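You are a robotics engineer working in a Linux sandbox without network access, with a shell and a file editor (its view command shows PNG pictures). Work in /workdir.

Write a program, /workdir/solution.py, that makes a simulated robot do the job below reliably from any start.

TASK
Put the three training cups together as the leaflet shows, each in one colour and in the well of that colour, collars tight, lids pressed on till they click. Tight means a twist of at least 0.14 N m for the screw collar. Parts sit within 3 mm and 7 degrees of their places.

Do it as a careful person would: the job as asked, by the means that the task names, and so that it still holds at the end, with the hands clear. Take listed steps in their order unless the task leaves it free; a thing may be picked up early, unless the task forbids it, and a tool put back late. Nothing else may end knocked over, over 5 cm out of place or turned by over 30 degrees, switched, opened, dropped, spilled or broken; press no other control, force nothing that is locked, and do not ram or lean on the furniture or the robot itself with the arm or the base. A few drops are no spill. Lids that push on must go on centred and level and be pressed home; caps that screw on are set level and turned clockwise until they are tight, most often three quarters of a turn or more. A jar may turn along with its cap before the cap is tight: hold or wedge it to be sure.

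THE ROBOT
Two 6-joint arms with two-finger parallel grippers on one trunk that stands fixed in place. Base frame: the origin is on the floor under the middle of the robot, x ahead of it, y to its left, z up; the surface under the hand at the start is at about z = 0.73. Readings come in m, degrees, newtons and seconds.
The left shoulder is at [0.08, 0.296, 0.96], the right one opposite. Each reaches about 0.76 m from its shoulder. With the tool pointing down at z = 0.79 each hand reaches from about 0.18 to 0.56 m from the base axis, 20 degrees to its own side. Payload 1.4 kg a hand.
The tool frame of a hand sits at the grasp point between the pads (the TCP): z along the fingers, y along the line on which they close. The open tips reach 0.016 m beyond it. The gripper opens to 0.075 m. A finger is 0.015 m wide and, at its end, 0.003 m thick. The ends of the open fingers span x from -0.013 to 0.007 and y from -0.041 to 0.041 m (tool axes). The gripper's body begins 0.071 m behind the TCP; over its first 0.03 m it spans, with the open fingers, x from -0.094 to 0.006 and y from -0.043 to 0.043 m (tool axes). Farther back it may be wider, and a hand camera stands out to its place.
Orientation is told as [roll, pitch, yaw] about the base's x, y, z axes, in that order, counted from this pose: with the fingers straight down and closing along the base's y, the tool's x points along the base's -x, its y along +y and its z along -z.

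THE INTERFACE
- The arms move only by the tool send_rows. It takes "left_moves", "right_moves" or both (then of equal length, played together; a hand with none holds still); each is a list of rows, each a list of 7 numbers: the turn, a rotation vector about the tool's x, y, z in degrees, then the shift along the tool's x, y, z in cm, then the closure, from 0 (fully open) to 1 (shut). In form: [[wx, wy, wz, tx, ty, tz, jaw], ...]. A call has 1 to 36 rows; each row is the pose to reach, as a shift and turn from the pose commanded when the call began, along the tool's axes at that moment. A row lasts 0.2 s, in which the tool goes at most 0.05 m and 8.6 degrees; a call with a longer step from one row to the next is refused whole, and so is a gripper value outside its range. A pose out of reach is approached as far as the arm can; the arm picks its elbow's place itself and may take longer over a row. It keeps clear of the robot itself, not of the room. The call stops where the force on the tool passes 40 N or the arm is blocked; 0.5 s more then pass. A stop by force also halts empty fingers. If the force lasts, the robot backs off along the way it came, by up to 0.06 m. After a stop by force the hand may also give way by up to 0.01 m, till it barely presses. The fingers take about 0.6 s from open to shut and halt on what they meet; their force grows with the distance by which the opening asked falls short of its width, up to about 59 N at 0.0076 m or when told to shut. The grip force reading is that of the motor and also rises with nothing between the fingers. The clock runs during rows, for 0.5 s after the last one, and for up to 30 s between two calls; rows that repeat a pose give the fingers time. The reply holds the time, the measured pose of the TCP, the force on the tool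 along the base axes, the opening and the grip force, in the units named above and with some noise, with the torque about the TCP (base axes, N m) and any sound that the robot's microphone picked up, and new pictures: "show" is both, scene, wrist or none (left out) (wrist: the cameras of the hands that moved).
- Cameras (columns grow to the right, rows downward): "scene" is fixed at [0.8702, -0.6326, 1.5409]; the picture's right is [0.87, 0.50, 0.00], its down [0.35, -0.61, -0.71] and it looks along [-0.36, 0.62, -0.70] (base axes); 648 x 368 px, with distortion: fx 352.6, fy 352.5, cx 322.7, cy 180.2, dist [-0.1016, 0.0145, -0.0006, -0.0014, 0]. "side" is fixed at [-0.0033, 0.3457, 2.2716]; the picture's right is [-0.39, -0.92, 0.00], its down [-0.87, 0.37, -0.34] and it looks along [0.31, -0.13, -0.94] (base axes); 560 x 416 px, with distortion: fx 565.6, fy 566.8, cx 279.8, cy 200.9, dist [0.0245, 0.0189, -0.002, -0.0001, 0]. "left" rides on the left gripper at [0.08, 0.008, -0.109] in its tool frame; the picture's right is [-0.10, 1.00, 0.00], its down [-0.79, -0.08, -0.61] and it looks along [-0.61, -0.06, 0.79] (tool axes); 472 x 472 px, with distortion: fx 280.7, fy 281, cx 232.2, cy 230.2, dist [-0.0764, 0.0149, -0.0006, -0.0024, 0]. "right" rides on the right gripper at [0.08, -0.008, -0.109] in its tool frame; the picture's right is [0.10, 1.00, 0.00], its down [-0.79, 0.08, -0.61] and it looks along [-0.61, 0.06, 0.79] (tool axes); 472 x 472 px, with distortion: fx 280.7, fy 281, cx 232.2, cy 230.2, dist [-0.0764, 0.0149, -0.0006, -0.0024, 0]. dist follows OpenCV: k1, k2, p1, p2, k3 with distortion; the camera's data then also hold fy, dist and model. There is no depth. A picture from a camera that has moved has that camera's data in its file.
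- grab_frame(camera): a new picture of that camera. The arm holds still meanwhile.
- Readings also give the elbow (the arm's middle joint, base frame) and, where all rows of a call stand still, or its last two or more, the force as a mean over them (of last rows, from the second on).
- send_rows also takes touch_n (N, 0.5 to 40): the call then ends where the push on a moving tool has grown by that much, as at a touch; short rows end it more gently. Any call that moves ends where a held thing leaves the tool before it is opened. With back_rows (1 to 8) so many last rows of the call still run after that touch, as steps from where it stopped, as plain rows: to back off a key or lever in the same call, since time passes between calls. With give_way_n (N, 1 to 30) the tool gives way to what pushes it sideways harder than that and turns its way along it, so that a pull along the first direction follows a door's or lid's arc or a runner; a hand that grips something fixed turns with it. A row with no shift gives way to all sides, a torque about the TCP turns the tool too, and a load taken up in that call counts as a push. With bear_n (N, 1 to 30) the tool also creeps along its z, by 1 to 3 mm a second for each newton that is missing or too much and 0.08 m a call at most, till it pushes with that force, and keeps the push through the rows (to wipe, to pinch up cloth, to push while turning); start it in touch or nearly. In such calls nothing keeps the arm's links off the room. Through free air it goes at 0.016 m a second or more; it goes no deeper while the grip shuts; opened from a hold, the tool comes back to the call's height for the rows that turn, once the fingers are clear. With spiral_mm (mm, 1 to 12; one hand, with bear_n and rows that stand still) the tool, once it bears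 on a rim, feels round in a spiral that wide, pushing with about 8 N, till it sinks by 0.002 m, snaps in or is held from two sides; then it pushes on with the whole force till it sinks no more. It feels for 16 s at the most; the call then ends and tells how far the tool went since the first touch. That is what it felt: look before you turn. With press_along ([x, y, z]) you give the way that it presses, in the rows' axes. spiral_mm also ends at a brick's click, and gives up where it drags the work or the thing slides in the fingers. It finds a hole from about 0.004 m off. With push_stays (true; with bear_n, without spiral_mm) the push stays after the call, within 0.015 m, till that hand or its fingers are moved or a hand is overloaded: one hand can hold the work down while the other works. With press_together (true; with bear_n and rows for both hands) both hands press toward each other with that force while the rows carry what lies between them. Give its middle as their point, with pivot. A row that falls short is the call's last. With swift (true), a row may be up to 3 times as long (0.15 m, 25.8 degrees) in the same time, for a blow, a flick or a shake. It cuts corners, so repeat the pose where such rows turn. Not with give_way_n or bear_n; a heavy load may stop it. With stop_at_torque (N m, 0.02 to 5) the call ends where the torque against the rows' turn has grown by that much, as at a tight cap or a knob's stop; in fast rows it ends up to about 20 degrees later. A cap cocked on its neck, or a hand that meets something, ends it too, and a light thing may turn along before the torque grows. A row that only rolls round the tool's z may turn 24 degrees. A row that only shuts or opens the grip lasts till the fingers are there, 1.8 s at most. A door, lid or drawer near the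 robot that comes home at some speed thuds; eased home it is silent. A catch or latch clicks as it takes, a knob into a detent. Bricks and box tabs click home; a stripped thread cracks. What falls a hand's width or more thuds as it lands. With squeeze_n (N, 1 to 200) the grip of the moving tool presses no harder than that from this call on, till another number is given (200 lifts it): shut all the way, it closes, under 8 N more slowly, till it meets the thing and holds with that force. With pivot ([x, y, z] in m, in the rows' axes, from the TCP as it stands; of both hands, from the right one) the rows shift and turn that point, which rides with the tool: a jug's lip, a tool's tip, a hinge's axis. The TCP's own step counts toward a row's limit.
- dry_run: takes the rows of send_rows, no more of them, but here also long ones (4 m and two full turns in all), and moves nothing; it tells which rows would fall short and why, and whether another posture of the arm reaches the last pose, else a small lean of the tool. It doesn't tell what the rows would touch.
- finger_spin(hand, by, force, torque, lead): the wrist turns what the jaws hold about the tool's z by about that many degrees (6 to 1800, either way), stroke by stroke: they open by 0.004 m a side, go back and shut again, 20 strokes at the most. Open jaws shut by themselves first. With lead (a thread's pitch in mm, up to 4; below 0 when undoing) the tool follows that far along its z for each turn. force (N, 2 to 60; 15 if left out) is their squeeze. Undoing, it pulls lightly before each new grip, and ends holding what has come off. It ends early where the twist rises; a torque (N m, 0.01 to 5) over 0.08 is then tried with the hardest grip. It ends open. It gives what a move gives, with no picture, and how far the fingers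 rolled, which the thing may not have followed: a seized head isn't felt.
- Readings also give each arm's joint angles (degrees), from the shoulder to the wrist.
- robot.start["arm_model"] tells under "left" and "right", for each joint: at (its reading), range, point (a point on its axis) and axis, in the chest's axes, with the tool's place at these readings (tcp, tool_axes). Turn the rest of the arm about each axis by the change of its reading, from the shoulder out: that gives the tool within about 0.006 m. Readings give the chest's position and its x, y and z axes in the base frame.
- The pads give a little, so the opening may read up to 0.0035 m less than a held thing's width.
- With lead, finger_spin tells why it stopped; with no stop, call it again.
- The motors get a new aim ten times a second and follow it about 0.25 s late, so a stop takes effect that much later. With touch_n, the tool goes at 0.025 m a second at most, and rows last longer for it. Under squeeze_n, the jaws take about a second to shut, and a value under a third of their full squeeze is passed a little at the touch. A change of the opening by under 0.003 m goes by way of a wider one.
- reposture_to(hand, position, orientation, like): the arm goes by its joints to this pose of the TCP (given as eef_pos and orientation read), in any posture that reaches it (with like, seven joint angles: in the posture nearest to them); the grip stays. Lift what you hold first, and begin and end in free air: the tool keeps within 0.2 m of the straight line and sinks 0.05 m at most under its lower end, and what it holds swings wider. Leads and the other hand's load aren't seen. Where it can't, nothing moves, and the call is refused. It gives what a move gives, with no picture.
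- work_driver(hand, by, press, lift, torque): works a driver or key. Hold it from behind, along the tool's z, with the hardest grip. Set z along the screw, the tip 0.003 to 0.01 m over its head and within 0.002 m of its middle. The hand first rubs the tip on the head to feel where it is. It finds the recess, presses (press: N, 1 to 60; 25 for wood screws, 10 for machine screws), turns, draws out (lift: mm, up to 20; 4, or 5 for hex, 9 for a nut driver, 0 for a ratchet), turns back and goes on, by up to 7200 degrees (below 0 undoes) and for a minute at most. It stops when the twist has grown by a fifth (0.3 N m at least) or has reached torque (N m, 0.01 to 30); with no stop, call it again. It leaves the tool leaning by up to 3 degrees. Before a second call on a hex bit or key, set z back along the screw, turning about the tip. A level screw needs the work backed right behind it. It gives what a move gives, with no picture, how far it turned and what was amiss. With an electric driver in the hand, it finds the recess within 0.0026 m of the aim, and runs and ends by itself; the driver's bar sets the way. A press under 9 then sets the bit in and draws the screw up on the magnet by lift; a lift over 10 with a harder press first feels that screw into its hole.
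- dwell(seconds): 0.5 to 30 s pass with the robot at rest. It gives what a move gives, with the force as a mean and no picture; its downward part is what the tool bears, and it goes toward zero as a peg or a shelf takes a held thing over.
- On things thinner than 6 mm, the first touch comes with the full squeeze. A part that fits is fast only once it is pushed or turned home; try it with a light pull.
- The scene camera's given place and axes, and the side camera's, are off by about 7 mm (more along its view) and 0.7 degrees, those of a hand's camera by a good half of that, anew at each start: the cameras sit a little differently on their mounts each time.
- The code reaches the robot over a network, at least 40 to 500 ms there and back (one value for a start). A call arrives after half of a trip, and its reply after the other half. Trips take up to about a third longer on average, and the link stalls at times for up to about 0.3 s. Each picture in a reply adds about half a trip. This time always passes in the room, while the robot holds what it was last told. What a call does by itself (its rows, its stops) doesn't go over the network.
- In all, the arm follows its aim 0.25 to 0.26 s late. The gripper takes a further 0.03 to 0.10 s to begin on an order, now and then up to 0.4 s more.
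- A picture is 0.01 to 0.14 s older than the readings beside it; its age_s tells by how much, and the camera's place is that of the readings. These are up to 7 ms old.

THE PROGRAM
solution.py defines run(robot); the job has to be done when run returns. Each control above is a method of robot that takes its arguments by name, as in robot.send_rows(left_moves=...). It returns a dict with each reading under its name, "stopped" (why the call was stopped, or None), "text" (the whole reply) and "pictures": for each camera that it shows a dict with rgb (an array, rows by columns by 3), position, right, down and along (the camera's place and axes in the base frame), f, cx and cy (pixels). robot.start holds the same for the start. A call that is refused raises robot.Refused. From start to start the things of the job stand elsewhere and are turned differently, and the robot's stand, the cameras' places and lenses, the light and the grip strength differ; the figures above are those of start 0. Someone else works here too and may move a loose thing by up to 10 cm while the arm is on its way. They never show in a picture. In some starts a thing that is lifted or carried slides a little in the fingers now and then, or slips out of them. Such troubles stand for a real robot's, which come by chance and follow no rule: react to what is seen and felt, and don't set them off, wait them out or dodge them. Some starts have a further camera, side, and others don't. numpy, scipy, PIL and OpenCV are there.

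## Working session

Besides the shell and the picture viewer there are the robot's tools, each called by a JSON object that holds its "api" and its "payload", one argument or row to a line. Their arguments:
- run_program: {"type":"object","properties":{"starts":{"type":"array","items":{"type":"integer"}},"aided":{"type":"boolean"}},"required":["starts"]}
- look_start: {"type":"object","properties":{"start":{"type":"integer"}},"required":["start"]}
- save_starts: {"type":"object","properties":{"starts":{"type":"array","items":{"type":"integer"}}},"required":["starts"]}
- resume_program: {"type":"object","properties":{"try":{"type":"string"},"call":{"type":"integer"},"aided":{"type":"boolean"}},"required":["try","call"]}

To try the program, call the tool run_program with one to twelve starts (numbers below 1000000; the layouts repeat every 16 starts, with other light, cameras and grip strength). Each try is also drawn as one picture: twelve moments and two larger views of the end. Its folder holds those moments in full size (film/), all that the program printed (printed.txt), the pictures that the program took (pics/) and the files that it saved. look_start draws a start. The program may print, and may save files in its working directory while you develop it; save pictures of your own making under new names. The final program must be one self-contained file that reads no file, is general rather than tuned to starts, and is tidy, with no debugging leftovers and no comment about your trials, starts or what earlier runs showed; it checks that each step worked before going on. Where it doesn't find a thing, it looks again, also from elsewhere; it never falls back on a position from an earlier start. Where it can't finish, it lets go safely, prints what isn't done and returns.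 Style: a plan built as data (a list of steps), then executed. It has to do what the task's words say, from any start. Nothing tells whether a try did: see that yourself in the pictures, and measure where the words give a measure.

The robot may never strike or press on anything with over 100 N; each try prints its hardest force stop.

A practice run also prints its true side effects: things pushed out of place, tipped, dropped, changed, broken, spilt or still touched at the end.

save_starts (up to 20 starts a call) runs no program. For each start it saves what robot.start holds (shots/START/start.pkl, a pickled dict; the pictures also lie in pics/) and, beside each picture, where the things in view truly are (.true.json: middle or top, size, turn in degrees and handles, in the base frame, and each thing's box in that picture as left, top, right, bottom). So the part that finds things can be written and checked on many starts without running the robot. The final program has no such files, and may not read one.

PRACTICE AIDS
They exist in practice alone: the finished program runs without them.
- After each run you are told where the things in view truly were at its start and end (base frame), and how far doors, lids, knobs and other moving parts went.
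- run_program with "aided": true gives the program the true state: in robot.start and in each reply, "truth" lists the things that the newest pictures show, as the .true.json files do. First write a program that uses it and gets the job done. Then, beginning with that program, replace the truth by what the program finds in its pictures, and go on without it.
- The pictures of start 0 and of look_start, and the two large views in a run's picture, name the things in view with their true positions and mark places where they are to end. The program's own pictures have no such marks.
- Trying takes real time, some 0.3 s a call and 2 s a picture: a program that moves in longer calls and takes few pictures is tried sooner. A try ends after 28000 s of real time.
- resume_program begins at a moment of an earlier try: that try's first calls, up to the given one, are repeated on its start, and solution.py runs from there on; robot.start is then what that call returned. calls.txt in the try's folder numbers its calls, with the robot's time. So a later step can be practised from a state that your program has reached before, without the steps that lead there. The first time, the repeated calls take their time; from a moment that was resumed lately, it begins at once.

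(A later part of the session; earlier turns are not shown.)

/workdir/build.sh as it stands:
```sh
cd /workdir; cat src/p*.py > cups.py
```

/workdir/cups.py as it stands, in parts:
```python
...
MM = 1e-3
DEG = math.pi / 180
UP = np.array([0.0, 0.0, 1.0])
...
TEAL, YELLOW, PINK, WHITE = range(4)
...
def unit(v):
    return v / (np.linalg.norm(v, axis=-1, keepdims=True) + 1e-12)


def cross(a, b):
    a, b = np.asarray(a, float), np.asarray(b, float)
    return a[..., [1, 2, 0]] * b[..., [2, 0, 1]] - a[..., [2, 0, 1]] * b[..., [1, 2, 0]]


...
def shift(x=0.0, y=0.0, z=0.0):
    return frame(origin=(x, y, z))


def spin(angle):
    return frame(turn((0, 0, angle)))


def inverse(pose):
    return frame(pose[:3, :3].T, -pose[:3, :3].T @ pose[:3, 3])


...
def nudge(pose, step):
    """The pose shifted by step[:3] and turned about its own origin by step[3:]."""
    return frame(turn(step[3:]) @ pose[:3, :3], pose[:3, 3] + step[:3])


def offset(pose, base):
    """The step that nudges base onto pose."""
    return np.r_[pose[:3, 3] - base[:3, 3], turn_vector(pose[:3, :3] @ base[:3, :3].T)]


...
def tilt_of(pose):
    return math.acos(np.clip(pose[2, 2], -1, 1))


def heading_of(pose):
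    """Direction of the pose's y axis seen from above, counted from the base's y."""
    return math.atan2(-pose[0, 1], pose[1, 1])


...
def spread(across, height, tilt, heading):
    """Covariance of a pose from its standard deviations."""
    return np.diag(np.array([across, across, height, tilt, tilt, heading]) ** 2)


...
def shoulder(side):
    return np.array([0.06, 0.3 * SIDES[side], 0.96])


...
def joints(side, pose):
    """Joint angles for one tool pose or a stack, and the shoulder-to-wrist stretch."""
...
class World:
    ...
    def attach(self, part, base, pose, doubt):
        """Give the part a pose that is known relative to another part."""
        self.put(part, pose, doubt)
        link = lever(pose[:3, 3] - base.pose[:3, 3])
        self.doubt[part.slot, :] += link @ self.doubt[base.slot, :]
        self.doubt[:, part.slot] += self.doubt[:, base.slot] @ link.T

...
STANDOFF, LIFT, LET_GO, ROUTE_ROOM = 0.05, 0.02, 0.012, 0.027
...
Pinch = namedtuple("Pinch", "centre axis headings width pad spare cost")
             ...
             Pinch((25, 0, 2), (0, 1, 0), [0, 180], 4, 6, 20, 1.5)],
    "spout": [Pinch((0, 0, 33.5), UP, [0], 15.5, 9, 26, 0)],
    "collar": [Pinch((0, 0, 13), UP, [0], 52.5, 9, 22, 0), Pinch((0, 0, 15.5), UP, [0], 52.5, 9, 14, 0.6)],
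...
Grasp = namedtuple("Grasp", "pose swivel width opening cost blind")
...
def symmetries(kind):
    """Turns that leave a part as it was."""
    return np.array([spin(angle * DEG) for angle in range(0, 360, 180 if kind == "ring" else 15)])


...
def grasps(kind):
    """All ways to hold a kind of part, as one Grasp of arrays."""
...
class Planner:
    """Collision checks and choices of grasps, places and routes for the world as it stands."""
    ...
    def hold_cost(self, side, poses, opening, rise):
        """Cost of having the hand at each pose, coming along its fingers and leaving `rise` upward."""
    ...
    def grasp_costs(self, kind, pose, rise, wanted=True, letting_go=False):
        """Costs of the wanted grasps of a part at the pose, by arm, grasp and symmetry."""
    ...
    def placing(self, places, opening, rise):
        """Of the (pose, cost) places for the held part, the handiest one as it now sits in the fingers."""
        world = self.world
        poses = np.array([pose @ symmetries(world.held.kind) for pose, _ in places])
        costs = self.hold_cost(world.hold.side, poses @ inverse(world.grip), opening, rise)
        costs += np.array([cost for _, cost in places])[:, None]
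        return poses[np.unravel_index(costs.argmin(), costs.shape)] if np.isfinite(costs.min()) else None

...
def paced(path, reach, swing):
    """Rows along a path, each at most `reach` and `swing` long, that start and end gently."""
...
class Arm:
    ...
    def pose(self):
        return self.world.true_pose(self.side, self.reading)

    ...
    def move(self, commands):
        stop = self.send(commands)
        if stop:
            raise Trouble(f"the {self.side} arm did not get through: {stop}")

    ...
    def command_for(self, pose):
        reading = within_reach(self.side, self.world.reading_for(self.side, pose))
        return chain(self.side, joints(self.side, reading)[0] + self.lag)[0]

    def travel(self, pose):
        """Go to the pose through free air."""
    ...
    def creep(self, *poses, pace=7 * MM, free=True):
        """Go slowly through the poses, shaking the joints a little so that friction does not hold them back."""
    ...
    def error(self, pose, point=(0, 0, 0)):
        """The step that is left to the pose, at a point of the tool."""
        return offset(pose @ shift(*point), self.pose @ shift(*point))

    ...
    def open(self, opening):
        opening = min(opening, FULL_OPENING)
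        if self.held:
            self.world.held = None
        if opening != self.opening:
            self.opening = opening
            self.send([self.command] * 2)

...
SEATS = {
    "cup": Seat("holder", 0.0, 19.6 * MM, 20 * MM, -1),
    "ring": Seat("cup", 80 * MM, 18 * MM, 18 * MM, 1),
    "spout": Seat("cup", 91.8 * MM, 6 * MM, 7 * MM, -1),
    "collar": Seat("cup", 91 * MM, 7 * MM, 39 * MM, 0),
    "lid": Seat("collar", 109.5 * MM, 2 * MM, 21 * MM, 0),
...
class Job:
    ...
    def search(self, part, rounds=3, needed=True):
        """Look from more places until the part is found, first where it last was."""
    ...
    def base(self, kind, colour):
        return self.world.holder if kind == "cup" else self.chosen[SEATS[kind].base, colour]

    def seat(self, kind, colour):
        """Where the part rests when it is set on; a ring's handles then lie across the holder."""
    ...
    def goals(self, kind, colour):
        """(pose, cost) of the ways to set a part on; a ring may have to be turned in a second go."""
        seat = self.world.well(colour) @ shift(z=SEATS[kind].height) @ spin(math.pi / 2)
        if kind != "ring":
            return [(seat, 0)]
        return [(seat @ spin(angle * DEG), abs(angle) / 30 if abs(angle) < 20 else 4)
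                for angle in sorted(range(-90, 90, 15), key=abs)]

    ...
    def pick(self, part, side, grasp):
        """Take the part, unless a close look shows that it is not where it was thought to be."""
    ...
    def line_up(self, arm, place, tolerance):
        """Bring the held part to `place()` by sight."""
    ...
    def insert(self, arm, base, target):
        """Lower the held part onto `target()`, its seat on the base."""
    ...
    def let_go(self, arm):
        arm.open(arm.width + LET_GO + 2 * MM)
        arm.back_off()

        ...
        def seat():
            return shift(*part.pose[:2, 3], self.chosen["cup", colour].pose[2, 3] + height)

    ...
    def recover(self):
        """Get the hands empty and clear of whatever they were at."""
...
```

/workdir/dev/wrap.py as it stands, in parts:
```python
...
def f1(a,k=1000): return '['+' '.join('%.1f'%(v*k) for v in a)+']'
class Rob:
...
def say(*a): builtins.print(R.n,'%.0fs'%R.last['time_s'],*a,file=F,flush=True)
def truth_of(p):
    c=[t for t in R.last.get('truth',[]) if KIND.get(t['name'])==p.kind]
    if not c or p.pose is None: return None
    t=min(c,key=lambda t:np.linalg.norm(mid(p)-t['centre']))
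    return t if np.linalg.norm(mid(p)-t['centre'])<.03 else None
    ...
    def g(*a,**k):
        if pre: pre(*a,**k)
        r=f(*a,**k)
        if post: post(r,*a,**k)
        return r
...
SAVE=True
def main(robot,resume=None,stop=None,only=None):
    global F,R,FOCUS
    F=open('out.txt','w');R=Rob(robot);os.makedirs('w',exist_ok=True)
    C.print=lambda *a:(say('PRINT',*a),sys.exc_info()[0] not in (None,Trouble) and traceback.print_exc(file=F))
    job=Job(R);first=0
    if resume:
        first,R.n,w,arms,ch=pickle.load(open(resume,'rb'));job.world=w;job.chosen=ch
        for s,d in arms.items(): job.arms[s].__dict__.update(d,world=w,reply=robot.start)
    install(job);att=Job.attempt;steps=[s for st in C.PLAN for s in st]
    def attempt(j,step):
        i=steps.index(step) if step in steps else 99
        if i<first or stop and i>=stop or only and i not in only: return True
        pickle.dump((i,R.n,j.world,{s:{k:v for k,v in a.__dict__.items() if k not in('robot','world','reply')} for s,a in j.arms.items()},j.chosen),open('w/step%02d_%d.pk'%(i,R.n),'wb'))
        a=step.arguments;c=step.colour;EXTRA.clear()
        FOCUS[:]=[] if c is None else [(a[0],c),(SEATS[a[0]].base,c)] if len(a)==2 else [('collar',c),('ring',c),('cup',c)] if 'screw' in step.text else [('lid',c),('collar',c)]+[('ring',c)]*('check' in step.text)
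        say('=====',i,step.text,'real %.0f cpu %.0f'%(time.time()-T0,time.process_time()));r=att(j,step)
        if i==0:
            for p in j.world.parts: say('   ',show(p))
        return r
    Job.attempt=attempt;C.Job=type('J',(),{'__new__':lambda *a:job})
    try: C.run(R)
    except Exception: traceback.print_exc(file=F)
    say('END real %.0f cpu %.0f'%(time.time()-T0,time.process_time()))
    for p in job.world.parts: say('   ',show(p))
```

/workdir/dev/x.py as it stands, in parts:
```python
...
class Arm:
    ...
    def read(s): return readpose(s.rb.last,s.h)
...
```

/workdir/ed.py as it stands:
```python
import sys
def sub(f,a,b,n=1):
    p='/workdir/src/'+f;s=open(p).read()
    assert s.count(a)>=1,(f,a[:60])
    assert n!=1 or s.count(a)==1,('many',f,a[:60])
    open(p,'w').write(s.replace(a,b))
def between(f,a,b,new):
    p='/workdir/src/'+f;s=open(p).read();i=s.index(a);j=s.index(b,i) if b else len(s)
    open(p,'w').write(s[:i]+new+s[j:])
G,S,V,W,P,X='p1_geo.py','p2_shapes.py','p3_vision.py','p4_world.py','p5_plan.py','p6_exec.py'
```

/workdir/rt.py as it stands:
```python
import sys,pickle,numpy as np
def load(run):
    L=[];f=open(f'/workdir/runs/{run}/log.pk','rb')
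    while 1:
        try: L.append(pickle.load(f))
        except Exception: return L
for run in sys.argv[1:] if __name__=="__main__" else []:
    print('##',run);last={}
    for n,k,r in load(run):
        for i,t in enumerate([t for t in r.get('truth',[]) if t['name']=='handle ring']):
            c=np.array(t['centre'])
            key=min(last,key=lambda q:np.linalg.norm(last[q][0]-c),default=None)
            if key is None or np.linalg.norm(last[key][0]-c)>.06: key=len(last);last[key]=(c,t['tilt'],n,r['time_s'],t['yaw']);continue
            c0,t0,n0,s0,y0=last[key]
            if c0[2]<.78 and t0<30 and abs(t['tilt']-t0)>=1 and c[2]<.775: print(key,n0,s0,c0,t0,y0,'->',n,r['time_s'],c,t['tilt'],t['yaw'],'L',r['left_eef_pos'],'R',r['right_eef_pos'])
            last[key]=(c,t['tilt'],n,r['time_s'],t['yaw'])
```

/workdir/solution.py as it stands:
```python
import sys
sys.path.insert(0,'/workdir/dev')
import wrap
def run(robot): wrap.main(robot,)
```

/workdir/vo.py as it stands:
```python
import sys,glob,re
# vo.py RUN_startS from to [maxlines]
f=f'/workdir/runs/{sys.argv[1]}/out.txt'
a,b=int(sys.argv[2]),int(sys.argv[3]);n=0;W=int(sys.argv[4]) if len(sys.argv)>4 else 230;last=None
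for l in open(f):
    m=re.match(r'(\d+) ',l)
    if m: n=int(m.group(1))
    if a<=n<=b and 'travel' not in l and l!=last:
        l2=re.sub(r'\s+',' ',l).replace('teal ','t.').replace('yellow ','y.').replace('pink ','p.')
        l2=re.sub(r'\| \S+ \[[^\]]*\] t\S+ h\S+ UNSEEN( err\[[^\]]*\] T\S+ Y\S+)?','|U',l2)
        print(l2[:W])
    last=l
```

```bash
cd /workdir; cat > s23.py <<'EOF'
import sys,glob,re,collections
# insertion stats: creeps with pace whose z error < -4
for run in sys.argv[1:]:
  st=collections.Counter();
  for f in sorted(glob.glob(f'runs/{run}_start*/out.txt')):
    kind=None;L=open(f).read().split('\n');first=True
    for i,l in enumerate(L):
        m=re.search(r'plan \w (?:\w+ )?(cup|ring|spout|collar|lid) ',l)
        if m: kind=m.group(1);first=True;side=re.search(r' ([lr]) \[',l).group(1)
        m=re.search(r'placing ([lr]) .*q(\[.*\]) d(\S+)',l)
        if m: pl=m.groups()
        m=re.search(r'creep pace free \[(\S+) (\S+) (\S+)\] (\[.*?\])',l)
        if m:
            z=float(m.group(3))
            if first: st[kind]+=1
            if z<-4:
                st[kind+' stuck']+=first
                look=next(x for x in L[i::-1] if '  look' in x);g=re.search(r'grip.*',look)
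                print(f.split('/')[1],l.split()[0],kind,pl,m.groups(),g and g.group(0))
            first=False
  print(run,dict(st))
EOF
python3 s23.py 026 | grep -v "start42.*ring"; python3 vo.py 026_start35 197 203 330
```

```text
026_start32 191 spout ('r', '[44 88 -4]', '0.461') ('-1.1', '-0.1', '-4.2', '[-0.3 0.2 0.1]') grip [0.9 -0.0 -0.4] [0.0 -0.2 -0.0] w15.2
026_start35 104 cup ('l', '[33 87 -5]', '0.475') ('-0.3', '-0.0', '-4.4', '[0.3 0.1 -0.1]') grip [0.4 0.2 -1.5] [-4.7 0.3 -7.8] w51.0
026_start35 200 spout ('r', '[54 87 -5]', '0.497') ('-2.2', '-3.4', '-6.9', '[-1.1 0.9 -0.3]') grip [-2.8 -0.1 2.7] [1.6 -8.8 3.1] w14.8
026_start36 170 spout ('r', '[27 89 -1]', '0.464') ('-4.8', '-4.1', '-6.9', '[-1.3 1.1 0.0]') grip [0.0 0.3 0.4] [3.2 0.4 4.3] w14.8
026_start38 110 ring ('r', '[ 41  81 -19]', '0.457') ('-0.7', '-1.2', '-5.1', '[-0.6 0.4 0.1]') grip [-1.4 0.0 0.5] [1.4 3.2 -0.2] w56.0
026_start38 189 spout ('l', '[48 92  4]', '0.448') ('-0.2', '0.2', '-5.0', '[0.4 0.3 0.2]') grip [-1.4 -0.2 -0.0] [0.6 -1.4 0.1] w14.6
026_start38 348 collar ('r', '[-33  92   1]', '0.253') ('-4.2', '-3.7', '-8.2', '[-0.9 1.6 -0.0]') grip [-0.3 0.1 0.1] [-0.2 -1.0 -0.0] w52.0
026_start38 352 collar ('r', '[-33  92   1]', '0.253') ('-2.8', '-3.3', '-7.8', '[-0.9 1.4 -0.1]') grip [-0.6 0.1 0.0] [-0.2 -0.9 -0.0] w52.0
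026_start38 356 collar ('r', '[-33  92   1]', '0.253') ('-3.4', '-3.3', '-8.6', '[-1.0 1.3 -0.1]') grip [-0.9 0.1 -0.2] [2.6 -0.6 1.6] w52.0
026_start39 94 cup ('l', '[46 89 -2]', '0.480') ('-0.7', '0.1', '-4.4', '[-0.1 0.2 -0.1]') grip [-0.1 -0.4 -1.3] [-0.4 -0.3 -2.5] w51.2
026_start39 192 spout ('r', '[25 90  0]', '0.459') ('-0.0', '-1.4', '-5.6', '[-0.6 0.5 0.0]') grip [0.7 -0.1 0.3] [2.7 1.2 3.0] w14.8
026_start39 213 spout ('r', '[45 93  7]', '0.464') ('-3.8', '-2.5', '-6.5', '[-0.8 1.0 -0.1]') grip [0.8 -0.1 0.2] [1.1 -0.3 2.3] w15.0
026_start39 237 spout ('r', '[49 89 -3]', '0.443') ('0.2', '-0.5', '-4.9', '[-0.3 0.5 0.2]') grip [0.5 -0.2 0.1] [1.2 -3.1 3.1] w15.1
026_start39 245 spout ('r', '[49 89 -3]', '0.443') ('-0.6', '-1.5', '-7.5', '[-0.8 0.6 -0.1]') grip [-2.8 -0.5 0.7] [2.2 -11.1 5.5] w14.7
026_start40 103 cup ('l', '[44 89 -3]', '0.476') ('-0.3', '0.1', '-5.4', '[0.2 0.4 0.1]') grip [0.5 0.0 -1.1] [0.1 0.4 0.8] w50.5
026_start40 227 spout ('r', '[48 88 -5]', '0.474') ('-2.5', '-1.2', '-7.4', '[-0.6 0.8 0.2]') grip [3.8 0.0 -0.1] [0.3 -0.6 0.8] w14.3
026_start41 585 lid ('r', '[19 92  2]', '0.450') ('-1.3', '-2.8', '-4.4', '[-0.5 0.2 0.1]') grip [1.1 0.2 -0.2] [-0.9 4.5 -0.6] w49.1
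026_start45 424 collar ('r', '[-36  92   1]', '0.249') ('-2.7', '-3.1', '-7.6', '[-1.0 1.3 -0.1]') grip [0.2 -0.2 -0.4] [0.7 0.3 0.2] w52.0
026_start46 197 spout ('r', '[23 91  2]', '0.497') ('-2.9', '-2.6', '-7.0', '[-0.9 0.8 0.2]') grip [0.6 -0.2 -0.8] [0.3 -0.1 0.0] w14.5
026_start46 239 spout ('r', '[53 91  3]', '0.489') ('-3.2', '-1.7', '-6.8', '[-0.7 0.8 -0.1]') grip [-2.1 -0.1 1.6] [-0.0 -7.7 0.1] w14.8
026_start47 483 lid ('r', '[ 8 93  2]', '0.467') ('-0.9', '-0.2', '-4.5', '[-0.5 0.0 0.0]') grip [-1.0 -0.0 -1.3] [-1.8 -0.3 -1.4] w48.9
026 {'cup': 36, 'ring': 51, 'spout': 35, 'spout stuck': 10, 'collar': 32, 'lid': 34, 'cup stuck': 1, 'ring stuck': 2, 'collar stuck': 2, 'lid stuck': 2}
197 599s look r | spout [463.0 86.9 860.1] t12.9 h-0 q0.79/113 err[8.8 -3.4 -0.4] T13 Y-158.0 | t.cup [464.6 81.6 748.0] t0.4 h-8 q0.83/72 err[8.6 -4.1 -0.0] T0 Y178.0 grip [-2.7 -0.1 2.6] [1.6 -8.2 3.0] w14.8 
198 602s creep [1.3 -0.4 0.0] [0.0 -0.1 0.1] F [1.4, 0.2, -0.4] 
199 603s look r | spout [463.4 85.6 857.6] t12.3 h-1 q0.83/112 err[8.4 -3.5 0.1] T12 Y-159.0 | t.cup [464.6 81.6 748.0] t0.4 h-8 q0.84/68 err[8.6 -4.1 -0.0] T0 Y178.0 grip [-2.8 -0.1 2.7] [1.6 -8.8 3.1] w14.8 
200 610s creep pace free [-2.2 -3.4 -6.9] [-1.1 0.9 -0.3] F [1.3, 1.9, 2.0] 
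201 614s creep [4.3 3.1 8.6] [0.5 -0.5 -0.2] F [4.1, 4.0, 0.3] 
202 617s creep [-0.1 -0.4 -1.4] [0.0 -0.0 0.2] F [-1.0, -0.6, -0.8] 
203 618s look r | spout [467.9 91.1 861.0] t22.3 h0 q0.84/88 err[10.4 -2.7 -0.5] T24 Y-161.0 | t.cup [465.1 81.8 748.0] t0.4 h-8 q0.77/73 err[10.1 -2.9 -0.0] T0 Y-180.0 grip [-8.9 0.2 4.8] [0.6 -20.5 2.9] w15.0 
```

```bash
cd /workdir; grep -l "spiral_mm" runs/*/solution.py src_ctx6/* 2>/dev/null | head
```

```text
(no output)
```

```bash
cd /workdir; export OMP_NUM_THREADS=1; cat > s24.py <<'EOF'
import sys,glob,re,pickle,numpy as np
from rt import load
# spout insertions: true pose relative to the true cup at the last look before sinking, and outcome
for run in sys.argv[1:]:
  for f in sorted(glob.glob(f'runs/{run}_start*/out.txt')):
    L=open(f).read().split('\n');kind=None;R={n:r for n,k,r in load(f.split('/')[1])}
    for i,l in enumerate(L):
        m=re.search(r'plan \w (?:\w+ )?(cup|ring|spout|collar|lid) ',l)
        if m: kind=m.group(1)
        m=re.search(r'placing ([lr]) .*q(\[.*\]) d(\S+)',l)
        if m: pl=m.groups()
        m=re.search(r'creep pace free \[(\S+) (\S+) (\S+)\]',l)
        if m and kind=='spout' and '  look' in L[i-1]:
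            k=L[i-1];q=re.findall(r'\[(\S+) (\S+) (\S+)\] t(\S+) h\S+ q\S+ err\[(\S+) (\S+) (\S+)\] T(\S+)',k)
            if len(q)<2: print('?',m.groups());continue
            a,b=np.array(q[0],float),np.array(q[1],float)
            print(f.split('/')[1][4:],l.split()[0],pl[0],pl[2],'est',np.round(a[:3]-b[:3]-(0,0,97.8),1),'esterr',np.round(a[4:7]-b[4:7],1),'t%.0f/%.0f'%(a[3],a[7]),'->',*m.groups(),'STUCK'*(float(m.group(3))<-5.5))
EOF
python3 s24.py 024 026 | sed 's/start//' | awk '{$1=$1};1' | sort -t'>' -k2,2 -s | cut -c1-120
```

```text
? ('-0.9', '-0.4', '-1.1')
39 192 r 0.459 est [-0.1 2.1 10.8] esterr [-0.2 0.1 0.2] t12/11 -> -0.0 -1.4 -5.6 STUCK
8 344 r 0.446 est [ 0.1 3. 11.6] esterr [-1.1 -0.1 0. ] t12/11 -> -0.1 -0.4 -2.7
12 209 l 0.457 est [ 0.4 -2.6 10.2] esterr [-0.6 0.4 0.6] t12/12 -> -0.1 -0.6 -1.5
7 158 r 0.462 est [ 0.5 4.7 10.1] esterr [-0.5 -0.4 -0.5] t12/12 -> -0.2 -0.6 -1.2
46 203 r 0.497 est [-0.6 2.9 11.9] esterr [ 0.3 -0.1 0.3] t12/11 -> -0.2 -0.6 -1.8
38 189 l 0.448 est [-0.9 -2.8 9.6] esterr [-1. 1.9 1. ] t12/12 -> -0.2 0.2 -5.0
44 188 l 0.406 est [ 1. -2.2 11.8] esterr [-0.2 0.6 0.2] t12/12 -> -0.2 0.3 -1.8
14 271 r 0.471 est [-2.3 3.6 11.1] esterr [-0.6 -1.2 0.5] t12/11 -> -0.2 0.6 -1.8
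38 466 r 0.262 est [ 1.5 -4.4 11.9] esterr [-0.7 -0.1 0.2] t12/12 -> -0.3 -0.2 -0.9
13 274 r 0.435 est [ 0.5 3. 10.6] esterr [-0.6 -0.7 1. ] t12/11 -> -0.3 -0.2 -2.2
47 203 l 0.434 est [ 1.3 4.2 10.8] esterr [-0.9 0.1 1.2] t12/12 -> -0.3 -0.5 -1.5
8 326 r 0.475 est [ 0. 3.7 11.6] esterr [-0.1 -0.4 0. ] t12/11 -> -0.3 -0.6 -2.3
45 202 r 0.410 est [-0.6 -2.2 13. ] esterr [-0.8 -0.1 -0.6] t12/12 -> -0.3 0.4 -1.5
4 196 r 0.463 est [-0.7 4.2 10.9] esterr [-1. -1.9 0.3] t12/12 -> -0.4 -0.3 -6.3 STUCK
44 234 r 0.437 est [-0.3 2.3 12. ] esterr [-0.4 -0.6 0.3] t12/12 -> -0.4 0.2 -1.5
12 194 l 0.405 est [ 0.3 3.2 12.9] esterr [-0.7 0.2 0.3] t12/12 -> -0.4 0.7 -1.8
42 494 l 0.447 est [ 0. -2.3 11.5] esterr [-0.3 0.5 -0.1] t12/12 -> -0.5 -1.1 -1.6
13 244 l 0.454 est [-0.2 -2.2 10.4] esterr [-0.3 -0.3 -0.2] t12/11 -> -0.5 0.3 -0.8
14 286 r 0.361 est [ 0. 3.6 12.4] esterr [ 0.9 -0.5 -0.2] t12/12 -> -0.6 -0.2 -1.3
39 245 r 0.443 est [ 8. 5.2 10. ] esterr [-0.1 0.4 0.5] t10/10 -> -0.6 -1.5 -7.5 STUCK
2 151 r 0.457 est [ 0. 4.1 12.8] esterr [-0.3 0. 0.2] t12/12 -> -0.6 0.4 -3.5
47 218 l 0.394 est [ 1.7 4. 12.6] esterr [0.4 0.2 0. ] t12/12 -> -0.6 0.5 -2.0
38 193 l 0.448 est [-1.4 4. 14.7] esterr [-0.6 -0.1 1.1] t12/12 -> -0.6 0.8 -2.2
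39 219 r 0.464 est [-1.8 2.4 11.5] esterr [ 0.1 -0.7 -0.1] t12/11 -> -0.8 -0.0 -1.2
2 182 r 0.450 est [-0.1 4. 10.2] esterr [-0.4 -0.7 0.6] t12/12 -> -0.8 0.1 -1.4
11 139 l 0.233 est [ 0.4 -2.1 12.6] esterr [-0.6 0.6 0. ] t12/12 -> -0.8 0.2 -1.3
47 236 r 0.451 est [-0.4 3. 8.6] esterr [-0.6 -0.5 0. ] t12/12 -> -0.9 -0.3 -1.3
13 226 r 0.456 est [-0.8 -3. 7.1] esterr [-0.8 -0.2 -0.5] t12/12 -> -0.9 -0.8 -1.2
1 320 r 0.356 est [ 0.8 1.3 11.2] esterr [-0.4 -0.2 0.6] t12/12 -> -0.9 -0.9 -1.3
41 200 r 0.423 est [ 1.5 -4.2 10.7] esterr [ 0.5 1.1 -0.9] t12/12 -> -0.9 -1.3 -0.8
46 221 r 0.422 est [-0.6 -3.4 9.6] esterr [-0.5 -0.3 0. ] t12/12 -> -1.0 -0.9 -1.2
5 144 l 0.447 est [ 1.2 -2. 13. ] esterr [-0.3 0.9 1.4] t12/12 -> -1.0 0.0 -2.3
32 191 r 0.461 est [-0.5 3. 13.8] esterr [-0.6 0.2 0.2] t12/12 -> -1.1 -0.1 -4.2
4 241 r 0.393 est [-0.1 -2.9 11.2] esterr [-0.1 0.9 -0.4] t12/12 -> -1.1 -0.2 -1.2
4 224 r 0.399 est [ 0.3 -1.9 11.5] esterr [ 0.2 0. -0.2] t12/12 -> -1.1 -1.4 -1.0
7 181 r 0.476 est [ 0.8 2.5 10.7] esterr [-0.2 -0.5 0.1] t12/11 -> -1.1 -1.4 -6.9 STUCK
41 165 l 0.381 est [-0.9 3.1 10.5] esterr [-0.9 -0.2 0.8] t12/13 -> -1.1 0.5 -2.1
11 178 r 0.433 est [-1.1 2.5 11.7] esterr [-0.1 -0.1 0.1] t12/12 -> -1.2 -1.4 -1.0
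46 243 r 0.489 est [-0.9 4.3 10.5] esterr [-0.7 -0.9 -0.2] t13/13 -> -1.2 0.0 -1.8
40 248 r 0.438 est [-0.2 3.7 13.1] esterr [-0.4 -0.8 -0.5] t12/12 -> -1.3 -0.3 -1.1
38 212 r 0.326 est [-0.4 3.1 10.8] esterr [-1.2 -0.6 0.2] t12/11 -> -1.4 -1.0 -1.0
5 160 r 0.416 est [-0.8 -3.1 11.4] esterr [-0.8 0.1 0.8] t12/12 -> -1.5 -0.7 -2.0
2 167 r 0.394 est [ 0.4 -1.8 12.7] esterr [0.2 0.1 0.2] t12/12 -> -1.5 -1.0 -1.9
39 198 r 0.459 est [-1.6 2.7 12.1] esterr [0.5 0. 0.6] t11/9 -> -1.5 0.2 -1.8
40 233 r 0.474 est [-2.6 1.6 10.7] esterr [-0.7 -1.2 0.1] t12/10 -> -1.5 0.8 -3.6
32 195 r 0.461 est [-2.6 -4.1 10. ] esterr [ 0.4 -0.2 0.4] t12/12 -> -1.6 -0.6 -2.9
8 316 r 0.475 est [-1.1 5.1 9.6] esterr [-0.3 -1.1 0. ] t12/11 -> -1.6 -1.0 -7.3 STUCK
32 210 r 0.451 est [-1.4 2.1 12.8] esterr [-0.4 0.5 0.2] t12/12 -> -1.7 -0.4 -1.4
1 360 r 0.423 est [-0.4 -2.2 12.4] esterr [-0.7 -1. 0.8] t12/12 -> -1.7 -0.7 -4.4
36 174 r 0.464 est [-2.3 3.1 12. ] esterr [-0.2 -0.8 0.5] t11/10 -> -1.7 -0.8 -2.0
8 320 r 0.475 est [ 1.8 4.4 12.5] esterr [-0.3 0.2 -0.1] t12/11 -> -1.7 -2.1 -7.7 STUCK
36 189 r 0.400 est [ 0.5 -3.2 13.1] esterr [ 0.6 -0.1 -0.5] t12/12 -> -2.0 -1.4 -1.1
41 181 l 0.348 est [-1.3 -2.4 10.3] esterr [-0.4 0.5 -0.3] t12/11 -> -2.0 0.8 -1.2
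12 228 r 0.233 est [-0.6 1.8 10. ] esterr [4.6 2.2 1.4] t12/10 -> -2.1 -1.4 -3.5
1 364 r 0.423 est [-2. 1.9 11.1] esterr [-1.1 -0.5 1.5] t12/12 -> -2.1 0.0 -2.6
35 200 r 0.497 est [-1.2 4. 11.8] esterr [-0.2 0.6 0.1] t12/12 -> -2.2 -3.4 -6.9 STUCK
7 173 r 0.476 est [-0.6 4.6 14.3] esterr [-0.8 0.5 0.6] t12/12 -> -2.5 -0.9 -7.1 STUCK
40 227 r 0.474 est [-0.8 3.6 12.2] esterr [ 0. -0.1 0.6] t12/12 -> -2.5 -1.2 -7.4 STUCK
11 155 r 0.488 est [-0.9 4. 10.7] esterr [-1. -0.9 0.1] t12/11 -> -2.6 -1.9 -7.1 STUCK
7 185 r 0.476 est [ 0.2 2.7 10.2] esterr [-0.9 -0.2 0.6] t12/11 -> -2.7 -0.6 -6.9 STUCK
46 197 r 0.497 est [-0.2 4.5 12.1] esterr [-0.3 -0.6 -0.5] t12/12 -> -2.9 -2.6 -7.0 STUCK
13 218 r 0.456 est [-0.8 4.5 12. ] esterr [ 0.3 -0.6 0.4] t12/11 -> -3.1 -3.1 -6.9 STUCK
14 267 r 0.471 est [ 0.2 1.7 10.4] esterr [ 0.1 -0.1 -0.1] t12/11 -> -3.2 -1.3 -7.0 STUCK
46 239 r 0.489 est [ 0.4 4.2 12.4] esterr [-0.1 0.1 -0.2] t12/12 -> -3.2 -1.7 -6.8 STUCK
7 177 r 0.476 est [-1.9 2.4 9.4] esterr [-0.8 -0.5 0.8] t12/11 -> -3.3 -1.7 -6.7 STUCK
8 312 r 0.475 est [-0.4 3.2 11.3] esterr [-0.5 -1. -0.3] t12/12 -> -3.8 -1.8 -6.8 STUCK
39 213 r 0.464 est [-1.1 4.2 10.4] esterr [-0.3 -0.8 -0.2] t12/12 -> -3.8 -2.5 -6.5 STUCK
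36 170 r 0.464 est [ 0.3 2.4 12.6] esterr [ 0.2 -0.6 0. ] t12/11 -> -4.8 -4.1 -6.9 STUCK
8 296 l 0.370 est [-0.7 -2.7 11. ] esterr [-0.7 0. 0.4] t12/12 -> 0.1 -0.4 -1.9
45 167 l 0.403 est [ 0.2 3.9 12.3] esterr [-0.9 -0.1 0.7] t12/13 -> 0.1 0.2 -1.4
11 163 r 0.488 est [-1.8 3.1 11.8] esterr [0.2 0.1 0.2] t12/12 -> 0.2 -0.5 -1.6
39 237 r 0.443 est [-0.8 3.4 11.3] esterr [ 0.1 -0.6 -0.3] t12/12 -> 0.2 -0.5 -4.9
44 219 r 0.241 est [ 0.1 -3.1 12.8] esterr [ 0. -0.7 0.2] t12/12 -> 0.2 0.0 -0.8
35 236 r 0.420 est [-0.2 -1.9 11.6] esterr [-0.3 0. 1. ] t12/12 -> 0.2 0.2 -1.7
44 203 l 0.438 est [ 0. 2.6 12.5] esterr [-0.4 0.1 -0.1] t12/12 -> 0.2 0.6 -1.4
40 211 l 0.369 est [ 0.7 -1.7 11.9] esterr [-1.5 0.2 0.3] t12/12 -> 0.2 0.9 -1.9
39 249 r 0.443 est [ 3.7 3.9 12.7] esterr [-0.7 -0.4 0. ] t13/14 -> 0.3 0.7 -1.9
36 209 r 0.391 est [-0.6 2.2 11.6] esterr [-0.7 -0.6 -0.1] t12/12 -> 0.4 0.6 -1.7
32 173 l 0.402 est [ 0.9 3.1 12.3] esterr [-1.3 0.2 0.7] t12/12 -> 0.4 0.6 -1.8
7 223 r 0.433 est [ 0.2 3.8 11.5] esterr [-1.1 0. 0.9] t12/12 -> 0.4 0.6 -2.1
1 304 l 0.438 est [ 0. -2.4 11.4] esterr [-1.2 0.6 0.8] t12/12 -> 0.5 -0.2 -2.2
4 200 r 0.463 est [-1.2 4.3 8.6] esterr [-0.4 -0.9 0.9] t12/12 -> 0.5 -0.6 -3.6
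7 207 l 0.446 est [ 0.7 -1.7 9.7] esterr [-1.3 1. 1.1] t12/11 -> 0.5 0.2 -2.7
42 479 l 0.434 est [-0.8 -0.8 11.7] esterr [-0.8 -0.3 0.1] t12/12 -> 0.6 0.5 -1.7
5 175 r 0.405 est [ 0.5 3.5 12.5] esterr [-0.8 -0.1 -0.1] t12/12 -> 0.6 0.6 -1.2
45 185 r 0.466 est [ 1.2 3.9 12.9] esterr [-1.1 -1.1 0.2] t12/12 -> 1.2 0.0 -1.9
35 209 r 0.497 est [-19.8 -11. 9. ] esterr [-0.9 -0.4 0.4] t12/12 -> 43.3 39.3 1.3
```

```bash
cd /workdir
python3 - <<'EOF'
s=open('/workdir/dev/wrap.py').read()
s=s.replace("def main(robot,resume=None,stop=None,only=None):","def main(robot,resume=None,stop=None,only=None,after=None):")
s=s.replace("    try: C.run(R)\n","    try:\n        C.run(R)\n        if after: after(job)\n")
open('/workdir/dev/wrap.py','w').write(s)
EOF
cat > dev/ins.py <<'EOF'
import wrap,random
from wrap import *
H0=[(12,3,12),(-1.5,3,12),(-2.5,-2.5,12),(-4.5,-2,5),(-7,0,0)]
H2=[(12,2,12),(-1.5,2,12),(-1.5,-6,12),(-4,-5,5),(-7,-3,0),(-7,0,0)]
H5=[(12,2,12),(0,2,12),(-2,-3,12),(-4,-5,6),(-7,-4,0),(-7,0,0)]
def trial(job,arm,colour,name):
    w=job.world;p=arm.held;seat=SEATS['spout']
    turned=spin(heading_of(p.pose)-heading_of(job.seat('spout',colour)))
    pl=Planner(w,p,job.base('spout',colour))
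    place=pl.placing(job.goals('spout',colour),arm.width+LET_GO,.03)
    if place is None: say('RES',name,colour,'noplace');return
    turned=spin(heading_of(place)-heading_of(job.seat('spout',colour)))
    tg=lambda:job.seat('spout',colour)@turned
    hand=lambda q:q@inverse(w.grip)
    above=lambda h,d=np.zeros(3):shift(*(d+h*UP))@tg()
    rad=unit((tg()[:3,3]-shoulder(arm.side))*(1,1,0));ny=np.array([0,-1.,0])
    low,H={'base':(ny,H0),'pull':(ny,H2),'radpull':(-rad,H2),'radslant':(-rad,H5),'far':(np.array([1.,0,0]),H0),'level':(rad*0,None)}[name]
    def way():
        if H is None:
            c=[above(seat.entry+7*MM),above(seat.entry-2*MM)]
            c+=[above(seat.entry-(2+k/8)*MM,(2+k/3)*MM*np.array([math.cos(k*math.pi/3),math.sin(k*math.pi/3),0])-(1+k/12)*MM*rad) for k in range(12)]
            return c+[above(-MM,-2*MM*rad),above(-MM)]
        return [nudge(above(seat.entry+h*MM),np.r_[-a*MM*low,t*DEG*cross(UP,low)]) for h,a,t in H]
    if not np.isfinite(pl.hold_cost(arm.side,hand(way()[2])[None],arm.width,.01)[0]): say('RES',name,colour,'unreach');return
    arm.travel(hand(shift(z=.015)@way()[0]));arm.look()
    job.line_up(arm,lambda:way()[0],1.8*MM)
    g0=w.grip;ps=way()[1:]
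    if H is None:
        rows=[arm.command]+[arm.command_for(hand(q)) for q in ps]
        arm.creep(hand(ps[0]),pace=2.5*MM,free=False)
        arm.move(paced(rows[1:],2.5*MM,2.5*DEG));arm.creep(hand(ps[-1]),pace=2.5*MM,free=False)
    else: arm.creep(*map(hand,ps),pace=2.5*MM,free=False)
    e=arm.error(hand(ps[-1]));z0=e[2];servo=''
    if e[2]<-4.5*MM:
        side=e[:3]*(1,1,0)
        arm.creep(hand(above(MM,1.5*side)),hand(above(-MM,1.5*side)),hand(above(-MM)),pace=2.5*MM,free=False)
        servo='servo'+f1(arm.error(hand(ps[-1]))[:3])
    arm.look();t=truth_of(p);sw=offset(w.grip,g0)
    say('RES',name,colour,'lean%.0f'%(math.acos(-arm.pose[2,2])/DEG),'d%.3f'%joints(arm.side,arm.reading)[1],f1(e[:3]),servo,'z%.1f T%s'%(t['centre'][2]*1000,t['tilt']) if t else '?','sw%.1f'%(np.linalg.norm(sw[3:])/DEG))
    if t and t['centre'][2]<.8605 and np.linalg.norm(offset(w.grip,w.hold.grip)[3:])>7*DEG:
        job.let_go(arm);w.attach(p,job.base('spout',colour),tg(),spread(1.5*MM,1.5*MM,2*DEG,5*DEG));arm.look();return
    arm.creep(hand(above(seat.entry+16*MM)))
def take(job,p,b):
    w=job.world;o=grasps('spout');pl=Planner(w,p)
    pitch=np.arccos(-o.pose[:,2,2])/DEG
    c=pl.grasp_costs('spout',p.pose,LIFT,(np.abs(pitch-b)<6)&(o.pose[:,2,0]<0)&(o.width<.02))[1]
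    if not np.isfinite(c.min()): return False
    k,s=np.unravel_index(c.argmin(),c.shape);g=Grasp(*(col[k] for col in o));g=g._replace(pose=symmetries('spout')[s]@g.pose)
    job.pick(p,'right',g);return w.held is p
def after(job):
    w=job.world;rng=random.Random(int(abs(w.holder.pose[0,3])*1e7))
    C.SQUEEZE=rng.choice([15,35]);b=rng.choice([30,30,40]);say('RES squeeze',C.SQUEEZE,'b',b)
    sp=sorted([p for p in w.parts if p.kind=='spout' and p.pose is not None],key=lambda p:tilt_of(p.pose))
    arm=job.arms['right'];p=None;n=0;names=['base','pull','radpull','radslant','far','level']
    for rep in range(3):
      for colour in (TEAL,YELLOW):
        rng.shuffle(names)
        for name in names:
          try:
            if not arm.held:
                for q in ([p] if p and p.pose is not None else [])+sp:
                    if q.pose is not None and (take(job,q,b) or q.pose is not None and take(job,q,b)): p=q;break
                else: return
            wrap.EXTRA[:]=[p,job.base('spout',colour)]
            trial(job,arm,colour,name)
          except Trouble as e: say('RES trouble',e);job.recover()
EOF
python3 - <<'EOF'
import sys;sys.path.insert(0,'/workdir')
from ed import *
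sub(P,'Pinch((0, 0, 33.5), UP','Pinch((0, 0, 33), UP')
EOF
sh build.sh; cat > solution.py <<'EOF'
import sys
sys.path.insert(0,'/workdir/dev')
import wrap,ins
def run(robot): wrap.main(robot,only=[0,2,3],after=ins.after)
EOF
python3 -c "
import sys;sys.path.insert(0,'dev');import ins
from cups import *
o=grasps('spout');print(len(o.cost),o.pose[39])"
```

```text
72 [[-0.93969262  0.          0.34202014 -0.00448772]
 [ 0.          1.          0.          0.        ]
 [-0.34202014  0.         -0.93969262  0.0409442 ]
 [ 0.          0.          0.          1.        ]]
```

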